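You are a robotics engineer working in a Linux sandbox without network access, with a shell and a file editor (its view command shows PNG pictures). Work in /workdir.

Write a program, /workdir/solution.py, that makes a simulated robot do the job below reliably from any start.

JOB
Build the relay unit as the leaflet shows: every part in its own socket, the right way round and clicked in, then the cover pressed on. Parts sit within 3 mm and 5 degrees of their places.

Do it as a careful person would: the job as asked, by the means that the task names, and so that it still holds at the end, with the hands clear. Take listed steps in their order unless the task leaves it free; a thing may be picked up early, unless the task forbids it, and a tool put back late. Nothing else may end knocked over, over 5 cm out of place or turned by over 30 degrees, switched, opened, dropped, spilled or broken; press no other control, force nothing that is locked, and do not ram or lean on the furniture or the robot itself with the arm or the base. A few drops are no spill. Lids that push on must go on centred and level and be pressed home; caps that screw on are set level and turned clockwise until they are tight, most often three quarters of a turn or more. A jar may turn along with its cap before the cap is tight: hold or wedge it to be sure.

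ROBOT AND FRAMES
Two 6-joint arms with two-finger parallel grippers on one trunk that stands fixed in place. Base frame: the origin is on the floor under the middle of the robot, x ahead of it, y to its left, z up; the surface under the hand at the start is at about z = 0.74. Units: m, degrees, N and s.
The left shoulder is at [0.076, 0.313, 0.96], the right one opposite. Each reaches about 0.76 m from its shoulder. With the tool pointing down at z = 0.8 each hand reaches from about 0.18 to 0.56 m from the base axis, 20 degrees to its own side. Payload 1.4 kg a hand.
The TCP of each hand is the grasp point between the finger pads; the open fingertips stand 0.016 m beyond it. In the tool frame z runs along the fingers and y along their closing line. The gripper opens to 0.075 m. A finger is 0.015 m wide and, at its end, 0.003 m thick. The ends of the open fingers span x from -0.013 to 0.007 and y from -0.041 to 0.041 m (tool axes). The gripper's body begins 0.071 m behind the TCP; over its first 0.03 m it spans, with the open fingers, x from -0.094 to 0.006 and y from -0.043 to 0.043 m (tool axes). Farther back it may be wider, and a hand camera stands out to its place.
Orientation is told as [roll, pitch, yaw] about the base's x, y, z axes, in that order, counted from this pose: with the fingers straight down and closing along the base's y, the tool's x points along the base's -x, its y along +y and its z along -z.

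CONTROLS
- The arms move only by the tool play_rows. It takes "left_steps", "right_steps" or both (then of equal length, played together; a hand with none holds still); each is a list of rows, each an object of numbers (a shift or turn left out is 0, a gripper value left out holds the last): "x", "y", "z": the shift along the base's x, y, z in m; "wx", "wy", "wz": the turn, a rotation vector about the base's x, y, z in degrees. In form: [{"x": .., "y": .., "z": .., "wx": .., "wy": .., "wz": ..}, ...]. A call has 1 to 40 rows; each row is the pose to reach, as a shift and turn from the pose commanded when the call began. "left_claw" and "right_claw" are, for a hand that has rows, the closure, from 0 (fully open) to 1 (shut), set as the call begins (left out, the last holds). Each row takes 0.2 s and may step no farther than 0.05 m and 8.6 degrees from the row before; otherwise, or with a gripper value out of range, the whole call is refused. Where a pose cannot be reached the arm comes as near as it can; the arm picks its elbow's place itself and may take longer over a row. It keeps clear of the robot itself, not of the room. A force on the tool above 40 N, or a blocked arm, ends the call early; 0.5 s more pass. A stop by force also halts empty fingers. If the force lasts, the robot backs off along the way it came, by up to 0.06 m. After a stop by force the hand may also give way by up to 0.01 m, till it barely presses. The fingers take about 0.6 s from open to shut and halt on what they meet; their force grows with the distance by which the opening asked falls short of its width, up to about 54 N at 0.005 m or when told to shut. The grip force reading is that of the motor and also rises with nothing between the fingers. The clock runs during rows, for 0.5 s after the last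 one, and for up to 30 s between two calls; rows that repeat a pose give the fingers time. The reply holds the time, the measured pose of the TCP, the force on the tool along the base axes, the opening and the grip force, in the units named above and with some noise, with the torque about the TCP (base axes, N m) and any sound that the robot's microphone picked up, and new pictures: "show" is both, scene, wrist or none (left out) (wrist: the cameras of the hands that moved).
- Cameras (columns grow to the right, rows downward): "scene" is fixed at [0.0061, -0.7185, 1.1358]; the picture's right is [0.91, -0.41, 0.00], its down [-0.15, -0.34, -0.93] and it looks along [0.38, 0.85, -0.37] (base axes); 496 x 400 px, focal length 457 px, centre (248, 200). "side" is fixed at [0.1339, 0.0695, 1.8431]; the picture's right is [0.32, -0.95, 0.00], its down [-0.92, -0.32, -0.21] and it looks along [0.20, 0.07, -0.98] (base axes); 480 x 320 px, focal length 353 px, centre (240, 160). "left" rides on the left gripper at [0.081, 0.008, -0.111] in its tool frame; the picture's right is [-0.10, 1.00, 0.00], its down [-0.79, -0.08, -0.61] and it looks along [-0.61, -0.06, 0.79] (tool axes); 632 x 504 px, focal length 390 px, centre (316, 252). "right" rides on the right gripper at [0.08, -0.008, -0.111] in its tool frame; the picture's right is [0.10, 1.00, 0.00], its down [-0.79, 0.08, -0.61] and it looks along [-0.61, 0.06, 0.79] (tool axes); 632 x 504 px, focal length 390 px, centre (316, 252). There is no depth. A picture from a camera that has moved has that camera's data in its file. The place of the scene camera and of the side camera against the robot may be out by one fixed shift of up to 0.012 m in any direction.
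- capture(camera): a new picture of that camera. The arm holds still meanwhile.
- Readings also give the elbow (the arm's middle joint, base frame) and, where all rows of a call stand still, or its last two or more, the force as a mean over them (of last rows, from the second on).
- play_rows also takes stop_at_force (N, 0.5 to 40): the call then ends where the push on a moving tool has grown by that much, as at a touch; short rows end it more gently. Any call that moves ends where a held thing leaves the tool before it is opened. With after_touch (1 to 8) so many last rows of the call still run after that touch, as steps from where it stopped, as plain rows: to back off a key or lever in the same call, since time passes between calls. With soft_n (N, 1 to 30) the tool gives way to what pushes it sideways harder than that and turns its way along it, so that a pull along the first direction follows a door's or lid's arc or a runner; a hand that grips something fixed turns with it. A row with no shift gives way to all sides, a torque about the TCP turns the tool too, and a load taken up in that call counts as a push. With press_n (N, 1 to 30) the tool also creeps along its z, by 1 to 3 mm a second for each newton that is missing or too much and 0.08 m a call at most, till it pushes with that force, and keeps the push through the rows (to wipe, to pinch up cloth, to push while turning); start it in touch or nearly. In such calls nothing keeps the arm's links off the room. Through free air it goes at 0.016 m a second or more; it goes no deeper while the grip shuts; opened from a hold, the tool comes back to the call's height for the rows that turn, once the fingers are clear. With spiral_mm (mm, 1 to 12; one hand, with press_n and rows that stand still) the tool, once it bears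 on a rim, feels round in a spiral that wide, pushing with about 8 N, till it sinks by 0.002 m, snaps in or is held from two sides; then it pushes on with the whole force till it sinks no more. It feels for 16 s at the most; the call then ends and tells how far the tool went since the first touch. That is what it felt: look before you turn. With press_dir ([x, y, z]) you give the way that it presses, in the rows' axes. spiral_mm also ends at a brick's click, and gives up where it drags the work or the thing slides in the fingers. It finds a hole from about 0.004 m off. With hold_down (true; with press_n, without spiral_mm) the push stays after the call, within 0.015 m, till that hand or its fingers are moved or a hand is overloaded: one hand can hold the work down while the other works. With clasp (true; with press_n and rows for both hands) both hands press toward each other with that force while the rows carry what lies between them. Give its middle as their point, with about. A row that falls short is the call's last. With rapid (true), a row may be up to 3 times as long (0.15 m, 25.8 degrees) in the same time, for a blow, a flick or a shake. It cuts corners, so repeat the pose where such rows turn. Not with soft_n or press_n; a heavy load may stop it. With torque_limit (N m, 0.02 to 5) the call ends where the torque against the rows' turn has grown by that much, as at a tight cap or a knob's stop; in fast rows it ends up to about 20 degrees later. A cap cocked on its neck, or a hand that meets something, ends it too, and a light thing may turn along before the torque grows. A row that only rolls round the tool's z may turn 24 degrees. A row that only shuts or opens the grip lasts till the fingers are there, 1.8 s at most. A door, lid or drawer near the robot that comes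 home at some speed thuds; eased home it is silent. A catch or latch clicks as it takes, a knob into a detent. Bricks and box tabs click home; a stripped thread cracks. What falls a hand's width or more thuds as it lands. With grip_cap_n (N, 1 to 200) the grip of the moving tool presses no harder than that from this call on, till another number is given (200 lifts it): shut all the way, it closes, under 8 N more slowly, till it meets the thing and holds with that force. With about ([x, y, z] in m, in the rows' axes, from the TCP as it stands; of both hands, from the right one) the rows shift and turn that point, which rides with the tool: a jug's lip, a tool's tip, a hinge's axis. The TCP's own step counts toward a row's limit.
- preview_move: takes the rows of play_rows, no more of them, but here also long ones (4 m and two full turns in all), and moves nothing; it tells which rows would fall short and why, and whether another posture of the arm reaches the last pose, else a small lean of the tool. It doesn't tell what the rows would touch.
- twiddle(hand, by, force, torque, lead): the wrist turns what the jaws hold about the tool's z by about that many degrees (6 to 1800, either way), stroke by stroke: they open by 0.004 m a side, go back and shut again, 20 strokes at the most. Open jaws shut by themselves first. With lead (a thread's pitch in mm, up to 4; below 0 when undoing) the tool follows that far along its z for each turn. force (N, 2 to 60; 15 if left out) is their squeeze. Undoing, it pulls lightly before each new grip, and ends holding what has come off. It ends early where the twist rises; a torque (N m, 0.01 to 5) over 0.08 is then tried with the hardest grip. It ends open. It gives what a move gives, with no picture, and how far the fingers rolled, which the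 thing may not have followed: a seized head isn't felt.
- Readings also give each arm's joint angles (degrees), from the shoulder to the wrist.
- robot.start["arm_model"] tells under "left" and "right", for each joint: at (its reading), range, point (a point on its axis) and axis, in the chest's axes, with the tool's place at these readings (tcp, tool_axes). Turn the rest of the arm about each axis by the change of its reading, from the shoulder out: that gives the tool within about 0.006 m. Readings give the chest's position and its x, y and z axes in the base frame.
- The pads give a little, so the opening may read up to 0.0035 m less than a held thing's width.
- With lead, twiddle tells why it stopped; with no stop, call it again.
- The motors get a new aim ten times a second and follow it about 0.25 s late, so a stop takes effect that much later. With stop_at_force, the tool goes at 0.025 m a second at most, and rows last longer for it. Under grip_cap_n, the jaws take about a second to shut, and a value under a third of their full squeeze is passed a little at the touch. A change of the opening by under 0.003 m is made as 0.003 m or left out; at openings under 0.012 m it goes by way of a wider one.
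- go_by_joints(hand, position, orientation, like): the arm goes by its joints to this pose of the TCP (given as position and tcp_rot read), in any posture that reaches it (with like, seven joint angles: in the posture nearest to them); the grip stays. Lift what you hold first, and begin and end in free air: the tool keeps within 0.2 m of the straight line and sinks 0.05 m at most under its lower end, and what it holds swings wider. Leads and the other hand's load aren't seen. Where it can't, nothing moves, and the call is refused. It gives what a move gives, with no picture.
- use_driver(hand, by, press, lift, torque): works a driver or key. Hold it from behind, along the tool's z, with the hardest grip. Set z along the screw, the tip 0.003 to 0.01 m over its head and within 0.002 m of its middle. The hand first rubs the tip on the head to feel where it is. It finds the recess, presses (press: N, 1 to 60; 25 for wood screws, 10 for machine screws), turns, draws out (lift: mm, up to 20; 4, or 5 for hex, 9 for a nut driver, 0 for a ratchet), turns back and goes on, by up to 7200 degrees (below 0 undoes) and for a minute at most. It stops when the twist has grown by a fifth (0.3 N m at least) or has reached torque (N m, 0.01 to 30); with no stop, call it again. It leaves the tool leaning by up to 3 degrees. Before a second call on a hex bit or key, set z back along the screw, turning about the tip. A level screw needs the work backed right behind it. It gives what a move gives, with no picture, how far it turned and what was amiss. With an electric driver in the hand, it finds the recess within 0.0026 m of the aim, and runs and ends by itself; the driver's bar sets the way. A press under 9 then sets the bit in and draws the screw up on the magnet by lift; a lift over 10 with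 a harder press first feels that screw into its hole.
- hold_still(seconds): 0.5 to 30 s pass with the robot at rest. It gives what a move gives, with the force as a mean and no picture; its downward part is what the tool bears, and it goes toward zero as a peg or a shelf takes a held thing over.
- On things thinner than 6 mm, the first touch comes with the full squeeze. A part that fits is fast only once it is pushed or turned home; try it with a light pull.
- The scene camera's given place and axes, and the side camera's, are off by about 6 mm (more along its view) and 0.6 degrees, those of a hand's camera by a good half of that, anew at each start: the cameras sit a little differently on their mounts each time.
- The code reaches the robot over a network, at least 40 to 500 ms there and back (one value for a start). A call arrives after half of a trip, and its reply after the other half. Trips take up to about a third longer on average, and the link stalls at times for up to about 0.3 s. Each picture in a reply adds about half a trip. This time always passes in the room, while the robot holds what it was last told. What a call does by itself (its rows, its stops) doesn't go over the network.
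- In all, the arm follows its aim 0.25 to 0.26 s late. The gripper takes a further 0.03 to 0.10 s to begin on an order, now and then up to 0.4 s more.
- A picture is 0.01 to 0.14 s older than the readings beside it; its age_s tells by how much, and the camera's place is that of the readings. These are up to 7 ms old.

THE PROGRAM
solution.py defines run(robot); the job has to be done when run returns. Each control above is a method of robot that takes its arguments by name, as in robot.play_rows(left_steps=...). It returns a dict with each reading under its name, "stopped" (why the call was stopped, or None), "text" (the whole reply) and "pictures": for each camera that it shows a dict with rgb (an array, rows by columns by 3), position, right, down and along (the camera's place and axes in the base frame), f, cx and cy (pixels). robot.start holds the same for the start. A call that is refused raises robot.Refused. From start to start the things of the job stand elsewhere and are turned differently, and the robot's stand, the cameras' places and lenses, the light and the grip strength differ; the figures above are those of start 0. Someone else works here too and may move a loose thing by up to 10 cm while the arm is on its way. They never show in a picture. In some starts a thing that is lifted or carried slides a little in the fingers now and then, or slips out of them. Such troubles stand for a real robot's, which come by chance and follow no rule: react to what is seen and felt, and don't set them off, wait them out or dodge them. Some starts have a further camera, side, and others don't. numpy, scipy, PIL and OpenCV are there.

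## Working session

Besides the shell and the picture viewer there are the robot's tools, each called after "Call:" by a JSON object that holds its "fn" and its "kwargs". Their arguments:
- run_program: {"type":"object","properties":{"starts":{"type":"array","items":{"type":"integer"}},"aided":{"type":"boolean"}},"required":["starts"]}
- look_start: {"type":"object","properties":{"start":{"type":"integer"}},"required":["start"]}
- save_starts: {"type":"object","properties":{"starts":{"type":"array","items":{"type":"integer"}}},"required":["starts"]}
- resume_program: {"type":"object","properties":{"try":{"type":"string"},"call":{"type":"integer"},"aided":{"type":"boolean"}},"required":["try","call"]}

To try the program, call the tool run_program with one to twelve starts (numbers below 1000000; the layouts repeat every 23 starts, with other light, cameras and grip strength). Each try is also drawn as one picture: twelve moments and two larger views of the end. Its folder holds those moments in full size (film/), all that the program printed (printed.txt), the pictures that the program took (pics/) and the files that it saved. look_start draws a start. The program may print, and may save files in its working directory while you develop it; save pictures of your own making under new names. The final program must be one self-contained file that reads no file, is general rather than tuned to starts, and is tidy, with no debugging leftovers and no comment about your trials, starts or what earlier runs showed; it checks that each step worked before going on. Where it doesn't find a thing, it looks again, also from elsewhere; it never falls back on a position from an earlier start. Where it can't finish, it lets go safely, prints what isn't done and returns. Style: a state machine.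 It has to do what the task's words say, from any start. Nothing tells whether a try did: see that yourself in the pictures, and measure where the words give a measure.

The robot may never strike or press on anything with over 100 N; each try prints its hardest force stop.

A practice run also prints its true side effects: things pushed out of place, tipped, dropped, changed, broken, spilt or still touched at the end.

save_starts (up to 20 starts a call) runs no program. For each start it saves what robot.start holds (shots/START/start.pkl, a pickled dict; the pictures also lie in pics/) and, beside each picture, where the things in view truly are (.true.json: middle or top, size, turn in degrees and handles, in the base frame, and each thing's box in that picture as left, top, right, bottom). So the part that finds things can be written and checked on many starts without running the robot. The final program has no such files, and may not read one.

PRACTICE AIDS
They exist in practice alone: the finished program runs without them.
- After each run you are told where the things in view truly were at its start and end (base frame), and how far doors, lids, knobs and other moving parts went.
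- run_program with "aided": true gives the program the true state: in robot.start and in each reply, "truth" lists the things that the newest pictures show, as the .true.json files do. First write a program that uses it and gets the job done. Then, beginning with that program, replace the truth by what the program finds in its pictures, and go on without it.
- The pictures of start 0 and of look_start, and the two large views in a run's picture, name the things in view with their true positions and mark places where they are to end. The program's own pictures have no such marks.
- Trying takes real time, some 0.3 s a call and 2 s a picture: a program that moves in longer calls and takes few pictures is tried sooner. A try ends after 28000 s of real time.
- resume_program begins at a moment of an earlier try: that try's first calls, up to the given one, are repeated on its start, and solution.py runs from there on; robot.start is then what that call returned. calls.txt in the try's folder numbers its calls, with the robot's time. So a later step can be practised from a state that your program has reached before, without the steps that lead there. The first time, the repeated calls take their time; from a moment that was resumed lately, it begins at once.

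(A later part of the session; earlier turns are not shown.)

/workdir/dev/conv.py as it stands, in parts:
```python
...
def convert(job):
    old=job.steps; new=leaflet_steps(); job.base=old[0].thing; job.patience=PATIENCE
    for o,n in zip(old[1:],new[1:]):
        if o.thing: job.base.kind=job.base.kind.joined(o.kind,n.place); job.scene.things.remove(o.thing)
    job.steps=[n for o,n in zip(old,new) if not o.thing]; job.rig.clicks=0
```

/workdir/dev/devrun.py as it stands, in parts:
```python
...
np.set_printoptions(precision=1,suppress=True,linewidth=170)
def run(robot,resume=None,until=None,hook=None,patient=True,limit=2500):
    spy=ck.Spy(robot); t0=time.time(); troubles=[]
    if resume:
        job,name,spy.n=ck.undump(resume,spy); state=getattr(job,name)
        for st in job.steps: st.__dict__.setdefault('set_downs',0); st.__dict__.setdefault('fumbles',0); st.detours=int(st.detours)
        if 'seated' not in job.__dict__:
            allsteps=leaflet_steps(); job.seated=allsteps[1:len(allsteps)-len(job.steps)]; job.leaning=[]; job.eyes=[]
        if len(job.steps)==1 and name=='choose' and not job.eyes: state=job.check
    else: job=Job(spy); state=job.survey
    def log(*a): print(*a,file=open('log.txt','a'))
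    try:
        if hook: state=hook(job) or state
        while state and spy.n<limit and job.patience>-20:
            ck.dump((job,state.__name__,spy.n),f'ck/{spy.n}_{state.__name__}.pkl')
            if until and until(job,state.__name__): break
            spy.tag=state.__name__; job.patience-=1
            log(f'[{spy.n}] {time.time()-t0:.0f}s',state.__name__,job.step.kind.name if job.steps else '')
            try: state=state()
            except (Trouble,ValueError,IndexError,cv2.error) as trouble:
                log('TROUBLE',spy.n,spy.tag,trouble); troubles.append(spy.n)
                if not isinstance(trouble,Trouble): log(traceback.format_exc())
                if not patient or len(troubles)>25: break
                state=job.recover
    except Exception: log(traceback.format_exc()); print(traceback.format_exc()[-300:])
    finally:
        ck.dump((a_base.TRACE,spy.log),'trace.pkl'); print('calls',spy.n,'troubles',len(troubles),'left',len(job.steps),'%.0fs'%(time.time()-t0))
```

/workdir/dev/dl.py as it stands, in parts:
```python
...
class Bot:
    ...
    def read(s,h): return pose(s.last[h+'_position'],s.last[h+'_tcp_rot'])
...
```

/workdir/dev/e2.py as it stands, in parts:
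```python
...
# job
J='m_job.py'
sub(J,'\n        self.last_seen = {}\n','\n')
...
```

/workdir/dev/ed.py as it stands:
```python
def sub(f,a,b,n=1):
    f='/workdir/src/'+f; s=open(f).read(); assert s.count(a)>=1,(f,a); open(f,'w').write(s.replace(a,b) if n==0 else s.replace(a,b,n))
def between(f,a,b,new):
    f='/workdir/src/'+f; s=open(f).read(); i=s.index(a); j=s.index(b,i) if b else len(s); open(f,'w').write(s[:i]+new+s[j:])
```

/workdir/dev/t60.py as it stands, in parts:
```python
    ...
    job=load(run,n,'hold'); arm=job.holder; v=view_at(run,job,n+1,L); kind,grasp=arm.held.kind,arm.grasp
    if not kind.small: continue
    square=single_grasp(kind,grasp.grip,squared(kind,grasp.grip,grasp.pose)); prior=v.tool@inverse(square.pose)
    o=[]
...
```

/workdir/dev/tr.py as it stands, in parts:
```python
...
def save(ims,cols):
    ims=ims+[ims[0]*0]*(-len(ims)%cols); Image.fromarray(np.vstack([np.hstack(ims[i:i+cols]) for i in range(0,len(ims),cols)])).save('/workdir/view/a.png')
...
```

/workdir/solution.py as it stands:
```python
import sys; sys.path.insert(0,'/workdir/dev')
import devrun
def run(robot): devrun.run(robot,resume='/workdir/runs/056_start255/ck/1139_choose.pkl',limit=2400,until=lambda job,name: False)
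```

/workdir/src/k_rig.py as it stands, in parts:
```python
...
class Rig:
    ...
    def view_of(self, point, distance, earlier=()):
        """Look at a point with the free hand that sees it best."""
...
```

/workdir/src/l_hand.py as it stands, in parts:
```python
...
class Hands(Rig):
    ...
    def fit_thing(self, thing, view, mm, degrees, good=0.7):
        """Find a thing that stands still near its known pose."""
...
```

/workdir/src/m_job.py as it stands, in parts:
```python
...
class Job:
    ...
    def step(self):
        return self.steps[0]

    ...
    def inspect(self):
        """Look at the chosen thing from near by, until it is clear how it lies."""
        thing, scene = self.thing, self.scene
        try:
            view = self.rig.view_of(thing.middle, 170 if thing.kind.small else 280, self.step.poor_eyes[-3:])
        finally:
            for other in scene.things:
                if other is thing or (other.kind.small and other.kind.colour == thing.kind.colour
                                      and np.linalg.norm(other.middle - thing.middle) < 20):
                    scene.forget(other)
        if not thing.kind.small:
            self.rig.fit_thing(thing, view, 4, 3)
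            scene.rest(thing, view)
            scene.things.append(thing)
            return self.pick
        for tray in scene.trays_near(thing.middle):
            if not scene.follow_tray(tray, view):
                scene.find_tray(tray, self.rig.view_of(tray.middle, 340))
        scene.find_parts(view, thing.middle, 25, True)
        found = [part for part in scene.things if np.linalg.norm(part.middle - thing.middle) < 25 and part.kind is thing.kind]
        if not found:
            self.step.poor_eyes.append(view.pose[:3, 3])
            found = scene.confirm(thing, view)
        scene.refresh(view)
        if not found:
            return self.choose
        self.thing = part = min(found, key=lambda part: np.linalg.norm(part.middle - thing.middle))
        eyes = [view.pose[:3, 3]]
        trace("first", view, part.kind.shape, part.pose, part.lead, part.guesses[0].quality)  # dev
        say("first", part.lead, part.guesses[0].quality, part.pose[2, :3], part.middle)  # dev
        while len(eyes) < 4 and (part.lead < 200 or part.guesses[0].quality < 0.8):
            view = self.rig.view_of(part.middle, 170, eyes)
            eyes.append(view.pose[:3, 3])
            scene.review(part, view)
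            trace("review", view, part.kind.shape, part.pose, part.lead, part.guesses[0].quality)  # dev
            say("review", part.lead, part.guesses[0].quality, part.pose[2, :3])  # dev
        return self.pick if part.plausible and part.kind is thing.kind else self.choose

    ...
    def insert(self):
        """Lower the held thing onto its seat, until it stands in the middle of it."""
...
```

```bash
cd /workdir/dev; cat > /tmp/e.py <<'EOF'
from ed import *
sub('m_job.py','''< 25 and part.kind is thing.kind]''','''< 25 and part.kind is kind]''')
sub('m_job.py','''if part.plausible and part.kind is thing.kind else''','''if part.plausible and part.kind is kind else''')
sub('m_job.py','''        thing, scene = self.thing, self.scene
        try:
            view = self.rig.view_of(thing.middle, 170 if thing.kind.small else 280''','''        thing, kind, scene = self.thing, self.step.kind, self.scene
        try:
            view = self.rig.view_of(thing.middle, 170 if kind.small else 280''')
sub('m_job.py','''other.kind.colour == thing.kind.colour
''','''other.kind.colour == kind.colour
''')
sub('m_job.py','''        if not thing.kind.small:
            self.rig.fit_thing(thing, view, 4, 3)''','''        if not kind.small:
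            self.rig.fit_thing(thing, view, 4, 3)''')
EOF
PYTHONPATH=. python /tmp/e.py; cd ..; python dev/build.py; head -32 solution.py; grep -nE "dev\b|debug|trial|start [0-9]|earlier run|open\(|pickle|truth|print\(|TODO|say\(|trace\(" solution.py | cut -c1-170; awk 'length>140' solution.py | cut -c1-175; python -c "import solution"
```

```text
/workdir/solution.py 3142 lines; longest 160
"""Builds the relay unit: the board into the housing, each part into its socket, and the cover on top.

Models of the things are fitted to the hand cameras' pictures. A survey calibrates the arms and finds what lies where;
then a state machine (Job) takes each thing of the leaflet in turn, turns it the right way up by hand-overs where
needed, steers it into its seat by sight and presses it until it clicks. Lengths are in mm and angles in degrees.
"""
import copy
import functools
import itertools
import math

import cv2
import numpy as np
from numpy.lib.stride_tricks import sliding_window_view
from scipy import ndimage
from scipy.linalg import block_diag

cv2.setNumThreads(1)

# ----------------------------------------------------------------------------- frames (mm, degrees)

TABLE = 740.0
UP = np.array([0.0, 0.0, 1.0])
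SIDE = {"left": 1, "right": -1}
OTHER = {"left": "right", "right": "left"}


def unit(v):
    v = np.asarray(v, float)
    return v / (np.linalg.norm(v, axis=-1, keepdims=True) + 1e-12)


2688:                print(f"{state.__name__}: {trouble}")
2691:        print("Not done: " + ", ".join(undone) if undone else "The relay unit is built.")
2927:            print(f"hand_over: {trouble}")
        if thing.kind.small and (quality < 0.55 or arm.opening > arm.grasp.width + 0.7 or thing.lead < 100 - 50 * self.step.detours - 25 * self.step.set_downs):
```

```bash
cd /workdir/dev; cat > /tmp/e.py <<'EOF'
from ed import *
sub('m_job.py','''        if thing.kind.small and (quality < 0.55 or arm.opening > arm.grasp.width + 0.7 or thing.lead < 100 - 50 * self.step.detours - 25 * self.step.set_downs):
''','''        enough = 100 - 50 * self.step.detours - 25 * self.step.set_downs
        if thing.kind.small and (quality < 0.55 or arm.opening > arm.grasp.width + 0.7 or thing.lead < enough):
''')
EOF
PYTHONPATH=. python /tmp/e.py; cd ..; python dev/build.py; cp solution.py dev/built_v3.py; rm -rf old/src_058; cp -r src old/src_058; python -c "import solution"; grep -nE "^\s*#|  # " solution.py | cut -c1-150; du -sh runs; df -h /workdir | tail -1
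```

```text
/workdir/solution.py 3143 lines; longest 134
20:# ----------------------------------------------------------------------------- frames (mm, degrees)
116:# ----------------------------------------------------------------------------- shapes
267:# ----------------------------------------------------------------------------- the things of the job
282:# Cross-sections of a finger from its tip back: z, front x, back x, inner y, outer y (tool frame, y from the pad).
362:# A small part has its origin under the middle of its plug, and the board's axes when it is in its socket.
512:# ----------------------------------------------------------------------------- pictures and pose fitting
790:# ----------------------------------------------------------------------------- the arms
881:    # The drift and the shoulder make up for most of what the wrist's offsets shift the fingertips by.
964:# ----------------------------------------------------------------------------- finding the large things
1099:# ----------------------------------------------------------------------------- recognising the small parts
1102:# For paints without a colour: least and most brightness, play in tint (fixed and by brightness), weight.
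1278:# ----------------------------------------------------------------------------- what is where
1653:# ----------------------------------------------------------------------------- room to move
1657:# Balls that stand for the limbs: number of the link, place in it, radius.
1882:# ----------------------------------------------------------------------------- choosing grasps
2277:# ----------------------------------------------------------------------------- the robot's controls
2280:# The push, in N, that an arm keeps after it was blocked.
2471:# ----------------------------------------------------------------------------- working by sight
2642:# ----------------------------------------------------------------------------- the job
2646:# How far beyond its seat, as the camera sees it, a thing is aimed after each push that fails.
2648:# Direction from the shoulder, reach, height over the bench and outward lean of the hand for each survey picture.
2693:    # ---- helpers
2747:    # ---- states
27G	runs
/dev/vda        252G   29G   53G  36% /
```

Call:
{"fn": "run_program", "kwargs": {"starts": [300,301,302,303,304,305,306,307,308,309,310,311], "aided": false}}

```text
start 300: the program ran to its end; ended at 1394 s after 859 calls; force stops 0; side effects: none; picture: runs/058_start300/film.png
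truly, at the start (base frame, m): relay board middle [0.343, 0.224, 0.769], turned -97.0 degrees; orange relay middle [0.404, 0.448, 0.746], turned 36.0 degrees; red fuse middle [0.582, -0.049, 0.742], turned -61.0 degrees; terminal block middle [0.577, -0.273, 0.748], turned -138.0 degrees; blue relay middle [0.498, 0.286, 0.763], turned -94.0 degrees; yellow fuse middle [0.489, -0.355, 0.75], turned -113.0 degrees; terminal block middle [0.433, -0.249, 0.755], turned -74.0 degrees; blue relay middle [0.536, 0.236, 0.754], turned 93.0 degrees; blue fuse middle [0.476, -0.154, 0.747], turned 52.0 degrees; terminal block middle [0.329, -0.071, 0.748], turned 83.0 degrees; orange relay middle [0.501, 0.334, 0.763], turned -94.0 degrees; green fuse middle [0.572, 0.055, 0.742], turned -80.0 degrees; terminal block middle [0.573, -0.317, 0.747], turned -44.0 degrees; radio module middle [0.57, 0.32, 0.756], turned 79.0 degrees; heat sink middle [0.57, 0.156, 0.75], turned 109.0 degrees; clear cover middle [0.304, -0.269, 0.763], turned -115.0 degrees
truly, at the end (base frame, m): relay board middle [0.433, -0.001, 0.775], turned -90.0 degrees; orange relay middle [0.433, -0.073, 0.78], turned -89.0 degrees; red fuse middle [0.472, 0.071, 0.775], turned 89.0 degrees; terminal block middle [0.391, -0.073, 0.775], turned -90.0 degrees; blue relay middle [0.433, 0.04, 0.78], turned -90.0 degrees; yellow fuse middle [0.472, 0.04, 0.775], turned 90.0 degrees; terminal block middle [0.391, 0.071, 0.775], turned -90.0 degrees; blue relay middle [0.433, -0.042, 0.78], turned -90.0 degrees; blue fuse middle [0.472, -0.042, 0.775], turned 90.0 degrees; terminal block middle [0.391, 0.04, 0.775], turned -91.0 degrees; orange relay middle [0.433, 0.071, 0.78], turned -89.0 degrees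; green fuse middle [0.472, -0.073, 0.775], turned -90.0 degrees; terminal block middle [0.391, -0.042, 0.775], turned -90.0 degrees; radio module middle [0.472, -0.001, 0.773], turned -90.0 degrees; heat sink middle [0.392, -0.001, 0.775], turned 89.0 degrees; clear cover middle [0.433, 0.0, 0.787], turned -90.0 degrees
The relay unit is built.

start 301: the program ran to its end; ended at 1861 s after 1111 calls; force stops 0; side effects: none; picture: runs/058_start301/film.png
truly, at the start (base frame, m): relay board middle [0.333, 0.42, 0.769], turned -90.0 degrees; orange relay middle [0.518, 0.523, 0.751], turned 92.0 degrees; red fuse middle [0.567, 0.082, 0.742], turned 32.0 degrees; terminal block middle [0.652, -0.08, 0.747], turned 103.0 degrees; blue relay middle [0.651, 0.423, 0.746], turned 74.0 degrees; yellow fuse middle [0.366, -0.273, 0.742], turned 170.0 degrees; terminal block middle [0.5, -0.023, 0.755], turned -83.0 degrees; blue relay middle [0.524, 0.305, 0.754], turned -138.0 degrees; blue fuse middle [0.687, -0.121, 0.742], turned 172.0 degrees; terminal block middle [0.541, -0.211, 0.755], turned -113.0 degrees; orange relay middle [0.437, 0.457, 0.754], turned 169.0 degrees; green fuse middle [0.329, 0.166, 0.742], turned 46.0 degrees; terminal block middle [0.6, 0.009, 0.747], turned -125.0 degrees; radio module middle [0.534, 0.425, 0.756], turned 0.0 degrees; heat sink middle [0.233, 0.288, 0.75], turned 165.0 degrees; clear cover middle [0.304, -0.095, 0.763], turned -67.0 degrees
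truly, at the end (base frame, m): relay board middle [0.434, 0.149, 0.775], turned -90.0 degrees; orange relay middle [0.434, 0.077, 0.78], turned -90.0 degrees; red fuse middle [0.473, 0.221, 0.775], turned -90.0 degrees; terminal block middle [0.392, 0.108, 0.775], turned -90.0 degrees; blue relay middle [0.434, 0.108, 0.78], turned -90.0 degrees; yellow fuse middle [0.473, 0.19, 0.775], turned 90.0 degrees; terminal block middle [0.392, 0.221, 0.775], turned -90.0 degrees; blue relay middle [0.434, 0.19, 0.78], turned -90.0 degrees; blue fuse middle [0.473, 0.108, 0.775], turned 90.0 degrees; terminal block middle [0.392, 0.19, 0.775], turned -90.0 degrees; orange relay middle [0.434, 0.221, 0.78], turned -90.0 degrees; green fuse middle [0.473, 0.077, 0.775], turned 89.0 degrees; terminal block middle [0.392, 0.077, 0.775], turned -90.0 degrees; radio module middle [0.473, 0.149, 0.773], turned -90.0 degrees; heat sink middle [0.393, 0.149, 0.775], turned -90.0 degrees; clear cover middle [0.433, 0.15, 0.787], turned -90.0 degrees
hand_over: the left arm was stopped: stopped in row 5 (left hand): the held thing left the tool; the commanded pose is now the measured one
The relay unit is built.

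start 302: the program ran to its end; ended at 2114 s after 1051 calls; force stops 0; side effects: none; picture: runs/058_start302/film.png
truly, at the start (base frame, m): relay board middle [0.265, 0.336, 0.769], turned 94.0 degrees; orange relay middle [0.416, 0.473, 0.753], turned -173.0 degrees; red fuse middle [0.349, -0.029, 0.747], turned 48.0 degrees; terminal block middle [0.313, 0.174, 0.747], turned -17.0 degrees; blue relay middle [0.514, 0.346, 0.754], turned -177.0 degrees; yellow fuse middle [0.553, -0.3, 0.75], turned 126.0 degrees; terminal block middle [0.463, -0.058, 0.747], turned -170.0 degrees; blue relay middle [0.493, 0.288, 0.754], turned -35.0 degrees; blue fuse middle [0.511, -0.243, 0.75], turned -66.0 degrees; terminal block middle [0.627, -0.233, 0.747], turned -22.0 degrees; orange relay middle [0.428, 0.419, 0.754], turned 174.0 degrees; green fuse middle [0.654, -0.181, 0.742], turned -144.0 degrees; terminal block middle [0.576, 0.062, 0.747], turned 124.0 degrees; radio module middle [0.555, 0.433, 0.756], turned -11.0 degrees; heat sink middle [0.483, 0.496, 0.754], turned 107.0 degrees; clear cover middle [0.327, -0.183, 0.763], turned 114.0 degrees
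truly, at the end (base frame, m): relay board middle [0.433, 0.1, 0.775], turned -90.0 degrees; orange relay middle [0.433, 0.028, 0.78], turned -90.0 degrees; red fuse middle [0.472, 0.172, 0.775], turned 89.0 degrees; terminal block middle [0.391, 0.141, 0.775], turned -90.0 degrees; blue relay middle [0.433, 0.059, 0.78], turned -90.0 degrees; yellow fuse middle [0.472, 0.141, 0.775], turned 90.0 degrees; terminal block middle [0.391, 0.172, 0.775], turned -90.0 degrees; blue relay middle [0.433, 0.141, 0.78], turned -90.0 degrees; blue fuse middle [0.472, 0.059, 0.775], turned 90.0 degrees; terminal block middle [0.391, 0.059, 0.775], turned -90.0 degrees; orange relay middle [0.433, 0.172, 0.78], turned -90.0 degrees; green fuse middle [0.472, 0.028, 0.775], turned 90.0 degrees; terminal block middle [0.391, 0.028, 0.775], turned -91.0 degrees; radio module middle [0.472, 0.1, 0.773], turned -91.0 degrees; heat sink middle [0.392, 0.1, 0.775], turned 89.0 degrees; clear cover middle [0.433, 0.1, 0.787], turned -90.0 degrees
inspect: the cover is not where it was
The relay unit is built.

start 303: the program ran to its end; ended at 2898 s after 1195 calls; force stops 0; side effects: none; picture: runs/058_start303/film.png
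truly, at the start (base frame, m): relay board middle [0.362, 0.248, 0.767], turned 170.0 degrees; orange relay middle [0.541, 0.41, 0.746], turned 64.0 degrees; red fuse middle [0.529, -0.237, 0.75], turned 171.0 degrees; terminal block middle [0.605, 0.134, 0.747], turned 2.0 degrees; blue relay middle [0.53, 0.217, 0.754], turned -45.0 degrees; yellow fuse middle [0.385, -0.126, 0.742], turned 104.0 degrees; terminal block middle [0.545, -0.307, 0.755], turned -78.0 degrees; blue relay middle [0.49, 0.2, 0.763], turned -92.0 degrees; blue fuse middle [0.597, -0.165, 0.75], turned -116.0 degrees; terminal block middle [0.721, -0.311, 0.747], turned -144.0 degrees; orange relay middle [0.661, 0.353, 0.746], turned -144.0 degrees; green fuse middle [0.766, -0.232, 0.742], turned -88.0 degrees; terminal block middle [0.446, -0.27, 0.747], turned -106.0 degrees; radio module middle [0.602, 0.216, 0.751], turned -69.0 degrees; heat sink middle [0.451, 0.139, 0.75], turned 175.0 degrees; clear cover middle [0.339, -0.297, 0.763], turned -86.0 degrees
truly, at the end (base frame, m): relay board middle [0.484, 0.0, 0.775], turned -90.0 degrees; orange relay middle [0.484, 0.072, 0.78], turned -90.0 degrees; red fuse middle [0.523, 0.072, 0.775], turned 90.0 degrees; terminal block middle [0.605, 0.134, 0.747], turned 2.0 degrees; blue relay middle [0.483, -0.041, 0.78], turned -90.0 degrees; yellow fuse middle [0.523, 0.041, 0.775], turned 89.0 degrees; terminal block middle [0.545, -0.307, 0.755], turned -78.0 degrees; blue relay middle [0.484, 0.041, 0.78], turned -90.0 degrees; blue fuse middle [0.522, -0.041, 0.775], turned 90.0 degrees; terminal block middle [0.721, -0.311, 0.747], turned -144.0 degrees; orange relay middle [0.483, -0.072, 0.78], turned -90.0 degrees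; green fuse middle [0.74, -0.247, 0.742], turned -51.0 degrees; terminal block middle [0.446, -0.27, 0.747], turned -106.0 degrees; radio module middle [0.602, 0.216, 0.751], turned -69.0 degrees; heat sink middle [0.451, 0.139, 0.75], turned 175.0 degrees; clear cover middle [0.339, -0.297, 0.763], turned -86.0 degrees
pick: the yellow fuse is not where it was
Not done: green fuse, terminal block, terminal block, terminal block, terminal block, heat sink, radio module, cover

start 304: the program ran to its end; ended at 1690 s after 950 calls; force stops 0; side effects: none; picture: runs/058_start304/film.png
truly, at the start (base frame, m): relay board middle [0.335, 0.208, 0.769], turned -74.0 degrees; orange relay middle [0.484, 0.343, 0.752], turned 85.0 degrees; red fuse middle [0.351, -0.159, 0.742], turned 127.0 degrees; terminal block middle [0.601, -0.092, 0.747], turned -107.0 degrees; blue relay middle [0.461, 0.207, 0.752], turned 175.0 degrees; yellow fuse middle [0.306, -0.144, 0.742], turned -47.0 degrees; terminal block middle [0.638, -0.063, 0.747], turned -30.0 degrees; blue relay middle [0.538, 0.109, 0.751], turned -88.0 degrees; blue fuse middle [0.538, -0.348, 0.75], turned 85.0 degrees; terminal block middle [0.713, -0.294, 0.747], turned 102.0 degrees; orange relay middle [0.51, 0.252, 0.763], turned -94.0 degrees; green fuse middle [0.611, -0.488, 0.742], turned -154.0 degrees; terminal block middle [0.426, -0.194, 0.747], turned -21.0 degrees; radio module middle [0.581, 0.135, 0.756], turned -100.0 degrees; heat sink middle [0.664, 0.252, 0.75], turned -99.0 degrees; clear cover middle [0.359, -0.432, 0.763], turned 0.0 degrees
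truly, at the end (base frame, m): relay board middle [0.482, -0.05, 0.775], turned -90.0 degrees; orange relay middle [0.482, -0.122, 0.78], turned -90.0 degrees; terminal block middle [0.44, -0.009, 0.775], turned -90.0 degrees; blue relay middle [0.482, -0.009, 0.78], turned -90.0 degrees; yellow fuse middle [0.521, -0.009, 0.775], turned 90.0 degrees; terminal block middle [0.44, -0.122, 0.775], turned -90.0 degrees; blue relay middle [0.482, -0.091, 0.78], turned -89.0 degrees; blue fuse middle [0.521, -0.091, 0.775], turned -90.0 degrees; terminal block middle [0.44, -0.091, 0.775], turned -90.0 degrees; orange relay middle [0.482, 0.022, 0.78], turned -90.0 degrees; green fuse middle [0.521, -0.122, 0.775], turned -90.0 degrees; terminal block middle [0.44, 0.022, 0.775], turned -90.0 degrees; radio module middle [0.521, -0.05, 0.773], turned -90.0 degrees; heat sink middle [0.441, -0.05, 0.775], turned -91.0 degrees; clear cover middle [0.482, -0.05, 0.787], turned 90.0 degrees; board rest middle [0.352, 0.247, 0.748], turned -85.0 degrees
pick: the fingers did not close on the terminal block as they should
The relay unit is built.

start 305: the program ran to its end; ended at 1685 s after 935 calls; force stops 0; side effects: none; picture: runs/058_start305/film.png
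truly, at the start (base frame, m): relay board middle [0.333, 0.174, 0.769], turned 113.0 degrees; orange relay middle [0.478, 0.283, 0.753], turned -180.0 degrees; red fuse middle [0.561, -0.26, 0.75], turned -166.0 degrees; terminal block middle [0.422, -0.229, 0.747], turned -91.0 degrees; blue relay middle [0.479, 0.187, 0.753], turned -180.0 degrees; yellow fuse middle [0.464, -0.408, 0.742], turned -122.0 degrees; terminal block middle [0.565, -0.483, 0.747], turned 79.0 degrees; blue relay middle [0.563, 0.146, 0.754], turned -93.0 degrees; blue fuse middle [0.572, -0.363, 0.75], turned 77.0 degrees; terminal block middle [0.33, -0.181, 0.747], turned 64.0 degrees; orange relay middle [0.64, 0.223, 0.746], turned 65.0 degrees; green fuse middle [0.623, -0.433, 0.742], turned 159.0 degrees; terminal block middle [0.545, -0.409, 0.755], turned -134.0 degrees; radio module middle [0.628, 0.261, 0.749], turned -180.0 degrees; heat sink middle [0.588, 0.082, 0.75], turned -48.0 degrees; clear cover middle [0.363, -0.363, 0.763], turned -94.0 degrees
truly, at the end (base frame, m): relay board middle [0.483, -0.051, 0.775], turned -90.0 degrees; orange relay middle [0.483, 0.021, 0.78], turned -91.0 degrees; terminal block middle [0.441, 0.021, 0.775], turned -90.0 degrees; blue relay middle [0.483, -0.01, 0.78], turned -90.0 degrees; yellow fuse middle [0.522, -0.01, 0.775], turned -90.0 degrees; terminal block middle [0.44, -0.092, 0.775], turned -90.0 degrees; blue relay middle [0.482, -0.092, 0.78], turned -91.0 degrees; blue fuse middle [0.521, -0.092, 0.775], turned 91.0 degrees; terminal block middle [0.44, -0.123, 0.775], turned -90.0 degrees; orange relay middle [0.482, -0.123, 0.78], turned -90.0 degrees; green fuse middle [0.521, -0.123, 0.775], turned -90.0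 degrees; terminal block middle [0.441, -0.01, 0.775], turned -90.0 degrees; radio module middle [0.522, -0.051, 0.773], turned -90.0 degrees; heat sink middle [0.442, -0.051, 0.775], turned -90.0 degrees; clear cover middle [0.483, -0.05, 0.787], turned 90.0 degrees; board rest middle [0.383, 0.22, 0.748], turned -90.0 degrees
pick: the fingers did not close on the red fuse as they should
The relay unit is built.

start 306: the program ran to its end; ended at 826 s after 386 calls; force stops 0; side effects: none; picture: runs/058_start306/film.png
truly, at the start (base frame, m): relay board middle [0.418, 0.469, 0.766], turned -81.0 degrees; orange relay middle [0.637, 0.463, 0.754], turned 126.0 degrees; red fuse middle [0.429, 0.104, 0.742], turned -70.0 degrees; terminal block middle [0.394, -0.061, 0.747], turned -88.0 degrees; blue relay middle [0.57, 0.341, 0.763], turned -90.0 degrees; yellow fuse middle [0.632, 0.041, 0.742], turned 111.0 degrees; terminal block middle [0.342, -0.081, 0.747], turned 46.0 degrees; blue relay middle [0.559, 0.256, 0.754], turned -90.0 degrees; blue fuse middle [0.795, -0.233, 0.742], turned -108.0 degrees; terminal block middle [0.408, -0.008, 0.747], turned 115.0 degrees; orange relay middle [0.753, 0.395, 0.746], turned 65.0 degrees; green fuse middle [0.704, -0.09, 0.742], turned -140.0 degrees; terminal block middle [0.701, 0.083, 0.747], turned 60.0 degrees; radio module middle [0.662, 0.527, 0.748], turned 53.0 degrees; heat sink middle [0.347, 0.139, 0.75], turned -84.0 degrees; clear cover middle [0.414, -0.262, 0.763], turned 81.0 degrees
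truly, at the end (base frame, m): relay board middle [0.533, 0.1, 0.775], turned -90.0 degrees; orange relay middle [0.534, 0.172, 0.78], turned -90.0 degrees; red fuse middle [0.429, 0.104, 0.742], turned -70.0 degrees; terminal block middle [0.394, -0.061, 0.747], turned -88.0 degrees; blue relay middle [0.534, 0.141, 0.78], turned -90.0 degrees; terminal block middle [0.342, -0.081, 0.747], turned 46.0 degrees; blue relay middle [0.533, 0.059, 0.78], turned -90.0 degrees; blue fuse middle [0.795, -0.233, 0.742], turned -108.0 degrees; terminal block middle [0.408, -0.008, 0.747], turned 115.0 degrees; orange relay middle [0.762, 0.452, 0.746], turned 45.0 degrees; green fuse middle [0.704, -0.09, 0.742], turned -140.0 degrees; terminal block middle [0.701, 0.083, 0.747], turned 60.0 degrees; radio module middle [0.662, 0.527, 0.748], turned 53.0 degrees; heat sink middle [0.34, 0.14, 0.75], turned -85.0 degrees; clear cover middle [0.414, -0.262, 0.763], turned 81.0 degrees; board rest middle [0.427, 0.383, 0.748], turned -99.0 degrees
drag: there is no way to take the orange relay
drag: there is no way to take the orange relay
drag: there is no way to take the orange relay
drag: there is no way to take the orange relay
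drag: there is no way to take the orange relay
drag: there is no way to take the orange relay
drag: there is no way to take the orange relay
drag: there is no way to take the orange relay
drag: there is no way to take the orange relay
drag: there is no way to take the orange relay
drag: there is no way to take the orange relay
drag: there is no way to take the orange relay
drag: there is no way to take the orange relay
drag: there is no way to take the orange relay
drag: there is no way to take the orange relay
drag: there is no way to take the orange relay
drag: there is no way to take the orange relay
drag: there is no way to take the orange relay
drag: there is no way to take the orange relay
drag: there is no way to take the orange relay
drag: there is no way to take the orange relay
drag: there is no way to take the orange relay
drag: there is no way to take the orange relay
drag: there is no way to take the orange relay
drag: there is no way to take the orange relay
drag: there is no way to take the orange relay
drag: there is no way to take the orange relay
drag: there is no way to take the orange relay
drag: there is no way to take the orange relay
drag: there is no way to take the orange relay
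Not done: orange relay, red fuse, yellow fuse, blue fuse, green fuse, terminal block, terminal block, terminal block, terminal block, heat sink, radio module, cover

start 307: the program ran to its end; ended at 2099 s after 1079 calls; force stops 0; side effects: none; picture: runs/058_start307/film.png
truly, at the start (base frame, m): relay board middle [0.313, 0.434, 0.768], turned 101.0 degrees; orange relay middle [0.439, 0.442, 0.746], turned -68.0 degrees; red fuse middle [0.304, 0.107, 0.742], turned 26.0 degrees; terminal block middle [0.44, -0.188, 0.755], turned -16.0 degrees; blue relay middle [0.497, 0.321, 0.754], turned 149.0 degrees; yellow fuse middle [0.583, -0.016, 0.742], turned -148.0 degrees; terminal block middle [0.307, -0.07, 0.747], turned 139.0 degrees; blue relay middle [0.587, 0.116, 0.746], turned -113.0 degrees; blue fuse middle [0.349, -0.078, 0.749], turned 142.0 degrees; terminal block middle [0.333, 0.013, 0.747], turned -147.0 degrees; orange relay middle [0.714, 0.319, 0.746], turned -8.0 degrees; green fuse middle [0.519, -0.371, 0.742], turned 85.0 degrees; terminal block middle [0.617, -0.261, 0.747], turned 44.0 degrees; radio module middle [0.598, 0.312, 0.748], turned 117.0 degrees; heat sink middle [0.472, 0.179, 0.755], turned 81.0 degrees; clear cover middle [0.311, -0.272, 0.763], turned -112.0 degrees
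truly, at the end (base frame, m): relay board middle [0.433, 0.049, 0.775], turned -90.0 degrees; orange relay middle [0.433, 0.121, 0.78], turned -89.0 degrees; red fuse middle [0.472, 0.121, 0.775], turned -90.0 degrees; blue relay middle [0.433, 0.09, 0.78], turned -90.0 degrees; yellow fuse middle [0.472, 0.09, 0.775], turned 90.0 degrees; terminal block middle [0.391, 0.09, 0.775], turned -90.0 degrees; blue relay middle [0.433, 0.008, 0.78], turned -90.0 degrees; blue fuse middle [0.472, 0.008, 0.775], turned 90.0 degrees; terminal block middle [0.391, 0.008, 0.775], turned -90.0 degrees; orange relay middle [0.432, -0.023, 0.78], turned -90.0 degrees; green fuse middle [0.472, -0.023, 0.775], turned 90.0 degrees; terminal block middle [0.391, -0.023, 0.775], turned -91.0 degrees; radio module middle [0.472, 0.049, 0.773], turned -90.0 degrees; heat sink middle [0.392, 0.049, 0.775], turned 90.0 degrees; clear cover middle [0.433, 0.05, 0.787], turned -90.0 degrees; board rest middle [0.297, 0.36, 0.748], turned -90.0 degrees
release: the board does not lie in the nest
The relay unit is built.

start 308: the program ran to its end; ended at 1364 s after 618 calls; force stops 0; side effects: none; picture: runs/058_start308/film.png
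truly, at the start (base frame, m): relay board middle [0.36, 0.32, 0.766], turned 175.0 degrees; orange relay middle [0.756, 0.422, 0.746], turned 103.0 degrees; red fuse middle [0.747, -0.31, 0.742], turned 60.0 degrees; terminal block middle [0.357, -0.067, 0.747], turned 33.0 degrees; blue relay middle [0.612, 0.296, 0.754], turned 166.0 degrees; yellow fuse middle [0.396, -0.13, 0.742], turned 127.0 degrees; terminal block middle [0.545, -0.253, 0.755], turned 90.0 degrees; blue relay middle [0.639, 0.219, 0.754], turned -158.0 degrees; blue fuse middle [0.702, -0.244, 0.742], turned 72.0 degrees; terminal block middle [0.673, -0.348, 0.747], turned 169.0 degrees; orange relay middle [0.516, 0.323, 0.751], turned 161.0 degrees; green fuse middle [0.534, -0.173, 0.75], turned -134.0 degrees; terminal block middle [0.521, -0.095, 0.748], turned 170.0 degrees; radio module middle [0.687, 0.337, 0.748], turned -170.0 degrees; heat sink middle [0.362, 0.15, 0.75], turned 163.0 degrees; clear cover middle [0.383, -0.301, 0.763], turned -79.0 degrees
truly, at the end (base frame, m): relay board middle [0.534, 0.05, 0.775], turned -90.0 degrees; orange relay middle [0.533, -0.022, 0.781], turned -90.0 degrees; red fuse middle [0.756, -0.334, 0.742], turned 122.0 degrees; terminal block middle [0.357, -0.067, 0.747], turned 33.0 degrees; blue relay middle [0.534, 0.091, 0.78], turned -90.0 degrees; yellow fuse middle [0.396, -0.13, 0.742], turned 127.0 degrees; terminal block middle [0.545, -0.253, 0.755], turned 90.0 degrees; blue relay middle [0.534, 0.009, 0.78], turned -90.0 degrees; blue fuse middle [0.702, -0.244, 0.742], turned 72.0 degrees; terminal block middle [0.673, -0.348, 0.747], turned 169.0 degrees; orange relay middle [0.533, 0.122, 0.78], turned -90.0 degrees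; green fuse middle [0.534, -0.173, 0.75], turned -134.0 degrees; terminal block middle [0.521, -0.095, 0.748], turned 170.0 degrees; radio module middle [0.687, 0.337, 0.748], turned -170.0 degrees; heat sink middle [0.362, 0.15, 0.75], turned 163.0 degrees; clear cover middle [0.383, -0.301, 0.763], turned -79.0 degrees
drag: there is no way to take the red fuse
drag: there is no way to take the red fuse
drag: there is no way to take the red fuse
drag: there is no way to take the red fuse
drag: there is no way to take the red fuse
drag: there is no way to take the red fuse
drag: there is no way to take the red fuse
drag: there is no way to take the red fuse
drag: there is no way to take the red fuse
drag: there is no way to take the red fuse
drag: there is no way to take the red fuse
drag: there is no way to take the red fuse
drag: there is no way to take the red fuse
drag: there is no way to take the red fuse
drag: there is no way to take the red fuse
drag: there is no way to take the red fuse
drag: there is no way to take the red fuse
drag: there is no way to take the red fuse
drag: there is no way to take the red fuse
drag: there is no way to take the red fuse
drag: there is no way to take the red fuse
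drag: there is no way to take the red fuse
drag: there is no way to take the red fuse
drag: there is no way to take the red fuse
drag: there is no way to take the red fuse
drag: there is no way to take the red fuse
drag: there is no way to take the red fuse
drag: there is no way to take the red fuse
drag: there is no way to take the red fuse
Not done: red fuse, yellow fuse, blue fuse, green fuse, terminal block, terminal block, terminal block, terminal block, heat sink, radio module, cover

start 309: the program ran to its end; ended at 2292 s after 1250 calls; force stops 0; side effects: none; picture: runs/058_start309/film.png
truly, at the start (base frame, m): relay board middle [0.401, 0.278, 0.766], turned -13.0 degrees; orange relay middle [0.64, 0.474, 0.746], turned 176.0 degrees; red fuse middle [0.399, 0.026, 0.742], turned -114.0 degrees; terminal block middle [0.335, 0.094, 0.747], turned 11.0 degrees; blue relay middle [0.57, 0.291, 0.763], turned -90.0 degrees; yellow fuse middle [0.357, -0.014, 0.742], turned -83.0 degrees; terminal block middle [0.624, -0.104, 0.755], turned 61.0 degrees; blue relay middle [0.671, 0.165, 0.746], turned -28.0 degrees; blue fuse middle [0.516, -0.214, 0.742], turned 168.0 degrees; terminal block middle [0.438, -0.002, 0.748], turned 104.0 degrees; orange relay middle [0.623, 0.326, 0.754], turned -89.0 degrees; green fuse middle [0.563, -0.218, 0.746], turned -122.0 degrees; terminal block middle [0.772, -0.342, 0.747], turned -22.0 degrees; radio module middle [0.669, 0.059, 0.748], turned 172.0 degrees; heat sink middle [0.761, 0.358, 0.75], turned 145.0 degrees; clear cover middle [0.429, -0.345, 0.763], turned -91.0 degrees
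truly, at the end (base frame, m): relay board middle [0.533, 0.05, 0.775], turned -90.0 degrees; orange relay middle [0.533, -0.022, 0.78], turned -89.0 degrees; red fuse middle [0.571, 0.122, 0.775], turned -91.0 degrees; terminal block middle [0.491, -0.022, 0.775], turned -90.0 degrees; blue relay middle [0.532, 0.091, 0.78], turned -90.0 degrees; yellow fuse middle [0.571, 0.091, 0.775], turned -90.0 degrees; terminal block middle [0.49, 0.091, 0.775], turned -90.0 degrees; blue relay middle [0.533, 0.009, 0.78], turned -90.0 degrees; blue fuse middle [0.572, 0.009, 0.775], turned -91.0 degrees; terminal block middle [0.49, 0.122, 0.775], turned -91.0 degrees; orange relay middle [0.532, 0.122, 0.78], turned -90.0 degrees; terminal block middle [0.491, 0.009, 0.775], turned -90.0 degrees; radio module middle [0.572, 0.05, 0.773], turned -90.0 degrees; heat sink middle [0.492, 0.05, 0.775], turned -89.0 degrees; clear cover middle [0.533, 0.05, 0.787], turned 90.0 degrees; board rest middle [0.43, 0.357, 0.748], turned -90.0 degrees
release: the board does not lie in the nest
pick: the fingers did not close on the heat sink as they should
The relay unit is built.

start 310: the program ran to its end; ended at 2028 s after 1165 calls; force stops 0; side effects: none; picture: runs/058_start310/film.png
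truly, at the start (base frame, m): relay board middle [0.326, 0.154, 0.765], turned 91.0 degrees; orange relay middle [0.742, 0.327, 0.746], turned -168.0 degrees; red fuse middle [0.59, -0.182, 0.742], turned -21.0 degrees; terminal block middle [0.361, -0.083, 0.747], turned 61.0 degrees; blue relay middle [0.645, 0.139, 0.746], turned -169.0 degrees; yellow fuse middle [0.619, -0.259, 0.75], turned 59.0 degrees; terminal block middle [0.714, -0.292, 0.747], turned 28.0 degrees; blue relay middle [0.588, 0.098, 0.751], turned -90.0 degrees; blue fuse middle [0.478, -0.361, 0.742], turned -149.0 degrees; terminal block middle [0.557, -0.276, 0.755], turned 33.0 degrees; orange relay middle [0.688, 0.235, 0.746], turned 133.0 degrees; green fuse middle [0.586, -0.126, 0.742], turned -61.0 degrees; terminal block middle [0.394, -0.434, 0.747], turned 159.0 degrees; radio module middle [0.506, 0.332, 0.751], turned 48.0 degrees; heat sink middle [0.298, -0.068, 0.75], turned 30.0 degrees; clear cover middle [0.36, -0.288, 0.763], turned 82.0 degrees
truly, at the end (base frame, m): relay board middle [0.483, -0.05, 0.775], turned -90.0 degrees; orange relay middle [0.483, -0.122, 0.78], turned -90.0 degrees; red fuse middle [0.522, 0.022, 0.775], turned 90.0 degrees; terminal block middle [0.441, -0.009, 0.775], turned -89.0 degrees; blue relay middle [0.483, -0.091, 0.78], turned -90.0 degrees; yellow fuse middle [0.522, -0.009, 0.775], turned 89.0 degrees; terminal block middle [0.441, -0.122, 0.775], turned -90.0 degrees; blue relay middle [0.483, -0.009, 0.78], turned -90.0 degrees; blue fuse middle [0.522, -0.091, 0.775], turned -90.0 degrees; terminal block middle [0.441, -0.091, 0.775], turned -90.0 degrees; orange relay middle [0.483, 0.022, 0.78], turned -89.0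 degrees; green fuse middle [0.522, -0.122, 0.775], turned -90.0 degrees; terminal block middle [0.441, 0.022, 0.775], turned -90.0 degrees; radio module middle [0.522, -0.05, 0.773], turned -90.0 degrees; heat sink middle [0.442, -0.05, 0.775], turned 90.0 degrees; clear cover middle [0.483, -0.05, 0.787], turned 90.0 degrees
release: the board does not lie in the nest
pick: the fingers did not close on the blue fuse as they should
The relay unit is built.

start 311: the program ran to its end; ended at 2213 s after 917 calls; force stops 0; side effects: none; picture: runs/058_start311/film.png
truly, at the start (base frame, m): relay board middle [0.247, 0.501, 0.768], turned 117.0 degrees; orange relay middle [0.518, 0.605, 0.746], turned 86.0 degrees; red fuse middle [0.545, -0.283, 0.742], turned -104.0 degrees; terminal block middle [0.411, -0.287, 0.747], turned -76.0 degrees; blue relay middle [0.557, 0.413, 0.754], turned -34.0 degrees; yellow fuse middle [0.325, -0.264, 0.742], turned -80.0 degrees; terminal block middle [0.616, -0.145, 0.747], turned 139.0 degrees; blue relay middle [0.317, 0.255, 0.746], turned 168.0 degrees; blue fuse middle [0.508, -0.034, 0.75], turned -106.0 degrees; terminal block middle [0.232, -0.153, 0.747], turned -6.0 degrees; orange relay middle [0.465, 0.556, 0.746], turned 42.0 degrees; green fuse middle [0.303, 0.124, 0.742], turned 65.0 degrees; terminal block middle [0.456, 0.018, 0.747], turned 168.0 degrees; radio module middle [0.433, 0.47, 0.756], turned 157.0 degrees; heat sink middle [0.619, 0.459, 0.75], turned 49.0 degrees; clear cover middle [0.325, -0.126, 0.763], turned -87.0 degrees
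truly, at the end (base frame, m): relay board middle [0.434, 0.15, 0.775], turned -90.0 degrees; orange relay middle [0.434, 0.078, 0.78], turned -90.0 degrees; red fuse middle [0.472, 0.222, 0.775], turned -90.0 degrees; terminal block middle [0.391, 0.222, 0.775], turned -90.0 degrees; blue relay middle [0.434, 0.109, 0.78], turned -90.0 degrees; yellow fuse middle [0.473, 0.191, 0.775], turned 90.0 degrees; terminal block middle [0.392, 0.191, 0.775], turned -90.0 degrees; blue relay middle [0.433, 0.191, 0.78], turned -90.0 degrees; blue fuse middle [0.473, 0.109, 0.775], turned 90.0 degrees; terminal block middle [0.205, -0.221, 0.747], turned -71.0 degrees; orange relay middle [0.433, 0.222, 0.78], turned -90.0 degrees; green fuse middle [0.473, 0.078, 0.775], turned 90.0 degrees; terminal block middle [0.392, 0.109, 0.775], turned -89.0 degrees; radio module middle [0.433, 0.47, 0.756], turned 157.0 degrees; heat sink middle [0.619, 0.459, 0.75], turned 49.0 degrees; clear cover middle [0.325, -0.126, 0.763], turned -87.0 degrees
drag: there is no way to take the terminal block
drag: there is no way to take the terminal block
drag: there is no way to take the terminal block
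drag: there is no way to take the terminal block
drag: there is no way to take the terminal block
drag: there is no way to take the terminal block
drag: there is no way to take the terminal block
drag: there is no way to take the terminal block
drag: there is no way to take the terminal block
drag: there is no way to take the terminal block
drag: there is no way to take the terminal block
drag: there is no way to take the terminal block
drag: there is no way to take the terminal block
drag: there is no way to take the terminal block
drag: there is no way to take the terminal block
drag: there is no way to take the terminal block
drag: there is no way to take the terminal block
drag: there is no way to take the terminal block
drag: there is no way to take the terminal block
drag: there is no way to take the terminal block
drag: there is no way to take the terminal block
drag: there is no way to take the terminal block
drag: there is no way to take the terminal block
drag: there is no way to take the terminal block
drag: there is no way to take the terminal block
drag: there is no way to take the terminal block
drag: there is no way to take the terminal block
drag: there is no way to take the terminal block
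Not done: terminal block, heat sink, radio module, cover
```

```bash
cd /workdir; cat dev/build.py; python - <<'EOF'
import ast,collections
t=ast.parse(open('solution.py').read()); c=collections.Counter()
for n in t.body:
    if isinstance(n,(ast.FunctionDef,ast.ClassDef)): c[n.name]+=1
    elif isinstance(n,ast.Assign):
        for x in n.targets:
            for y in ast.walk(x):
                if isinstance(y,ast.Name): c[y.id]+=1
print([k for k,v in c.items() if v>1])
EOF
grep -n "# dev" src/*.py | grep -vE ":\s+(say|trace)\(" | cut -c1-170; grep -c "board does not" runs/05[026]*/log.txt | grep -v ":0"
```

```text
"build the single-file solution:  python dev/build.py [out]"
import re,glob,sys,ast
HEAD='''"""Builds the relay unit: the board into the housing, each part into its socket, and the cover on top.

Models of the things are fitted to the hand cameras' pictures. A survey calibrates the arms and finds what lies where;
then a state machine (Job) takes each thing of the leaflet in turn, turns it the right way up by hand-overs where
needed, steers it into its seat by sight and presses it until it clicks. Lengths are in mm and angles in degrees.
"""
'''
parts=[]
for f in sorted(glob.glob('/workdir/src/[a-z]_*.py')):
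    lines=[l for l in open(f).read().split('\n') if not l.rstrip().endswith('# dev') and not re.match(r'from [a-z]_\w+ import \*',l)]
    parts.append('\n'.join(lines).strip('\n'))
src=HEAD+'\n\n\n'.join(parts)+'\n'
src=re.sub(r'\n{4,}','\n\n\n',src)
tree=ast.parse(src)
names=[n.name for n in ast.walk(tree) if isinstance(n,(ast.FunctionDef,ast.ClassDef))]+[t.id for n in tree.body if isinstance(n,ast.Assign) for x in n.targets for t in ast.walk(x) if isinstance(t,ast.Name)]
for n in sorted(set(names)):
    if len(re.findall(r'\b'+n+r'\b',src))<2 and not n.startswith('__') and n!='run': print('unused',n)
out=sys.argv[1] if len(sys.argv)>1 else '/workdir/solution.py'
open(out,'w').write(src); print(out,len(src.split('\n')),'lines; longest',max(map(len,src.split('\n'))))
[]
src/a_base.py:13:TRACE = []  # dev
src/a_base.py:14:def trace(tag, view, shape, pose, *numbers):  # dev
src/a_base.py:15:    TRACE.append((tag, getattr(view, "number", 0), view.hand, shape, inverse(view.pose) @ pose, numbers))  # dev
src/a_base.py:16:def say(*words):  # dev
src/a_base.py:17:    print("   ", *(f"{word:.2f}" if isinstance(word, float) else word for word in words), file=open("log.txt", "a"))  # dev
src/a_base.py:115:def slant(pose):  # dev
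src/a_base.py:116:    return math.degrees(math.acos(np.clip(pose[2, 2], -1, 1)))  # dev
src/k_rig.py:75:        view.number = self.robot.n  # dev
```

```bash
cd /workdir; sed -i 's/def run(robot,resume=None,until=None,hook=None,patient=True,limit=2500):/def run(robot,resume=None,until=None,hook=None,patient=True,limit=2500,most=8):/; s/len(troubles)>25/len(troubles)>most/' dev/devrun.py; cat > solution.py <<'EOF'
import sys; sys.path.insert(0,'/workdir/dev')
import devrun
def run(robot): devrun.run(robot,limit=1100,until=lambda job,name: len(job.steps)<=3)
EOF
python - <<'EOF'
import glob,json
from PIL import Image
ims=[]
for s in (303,306,308,311):
    fs=sorted(glob.glob(f'/workdir/runs/058_start{s}/pics/*.png'),key=lambda f:int(f.split('/')[-1].split('_')[0]))
    ims.append(Image.open(fs[-1]).convert('RGB').resize((474,378)))
o=Image.new('RGB',(474*4,378))
for i,im in enumerate(ims): o.paste(im,(474*i,0))
o.save('/workdir/view/a.png')
EOF
```

```text
(no output)
```

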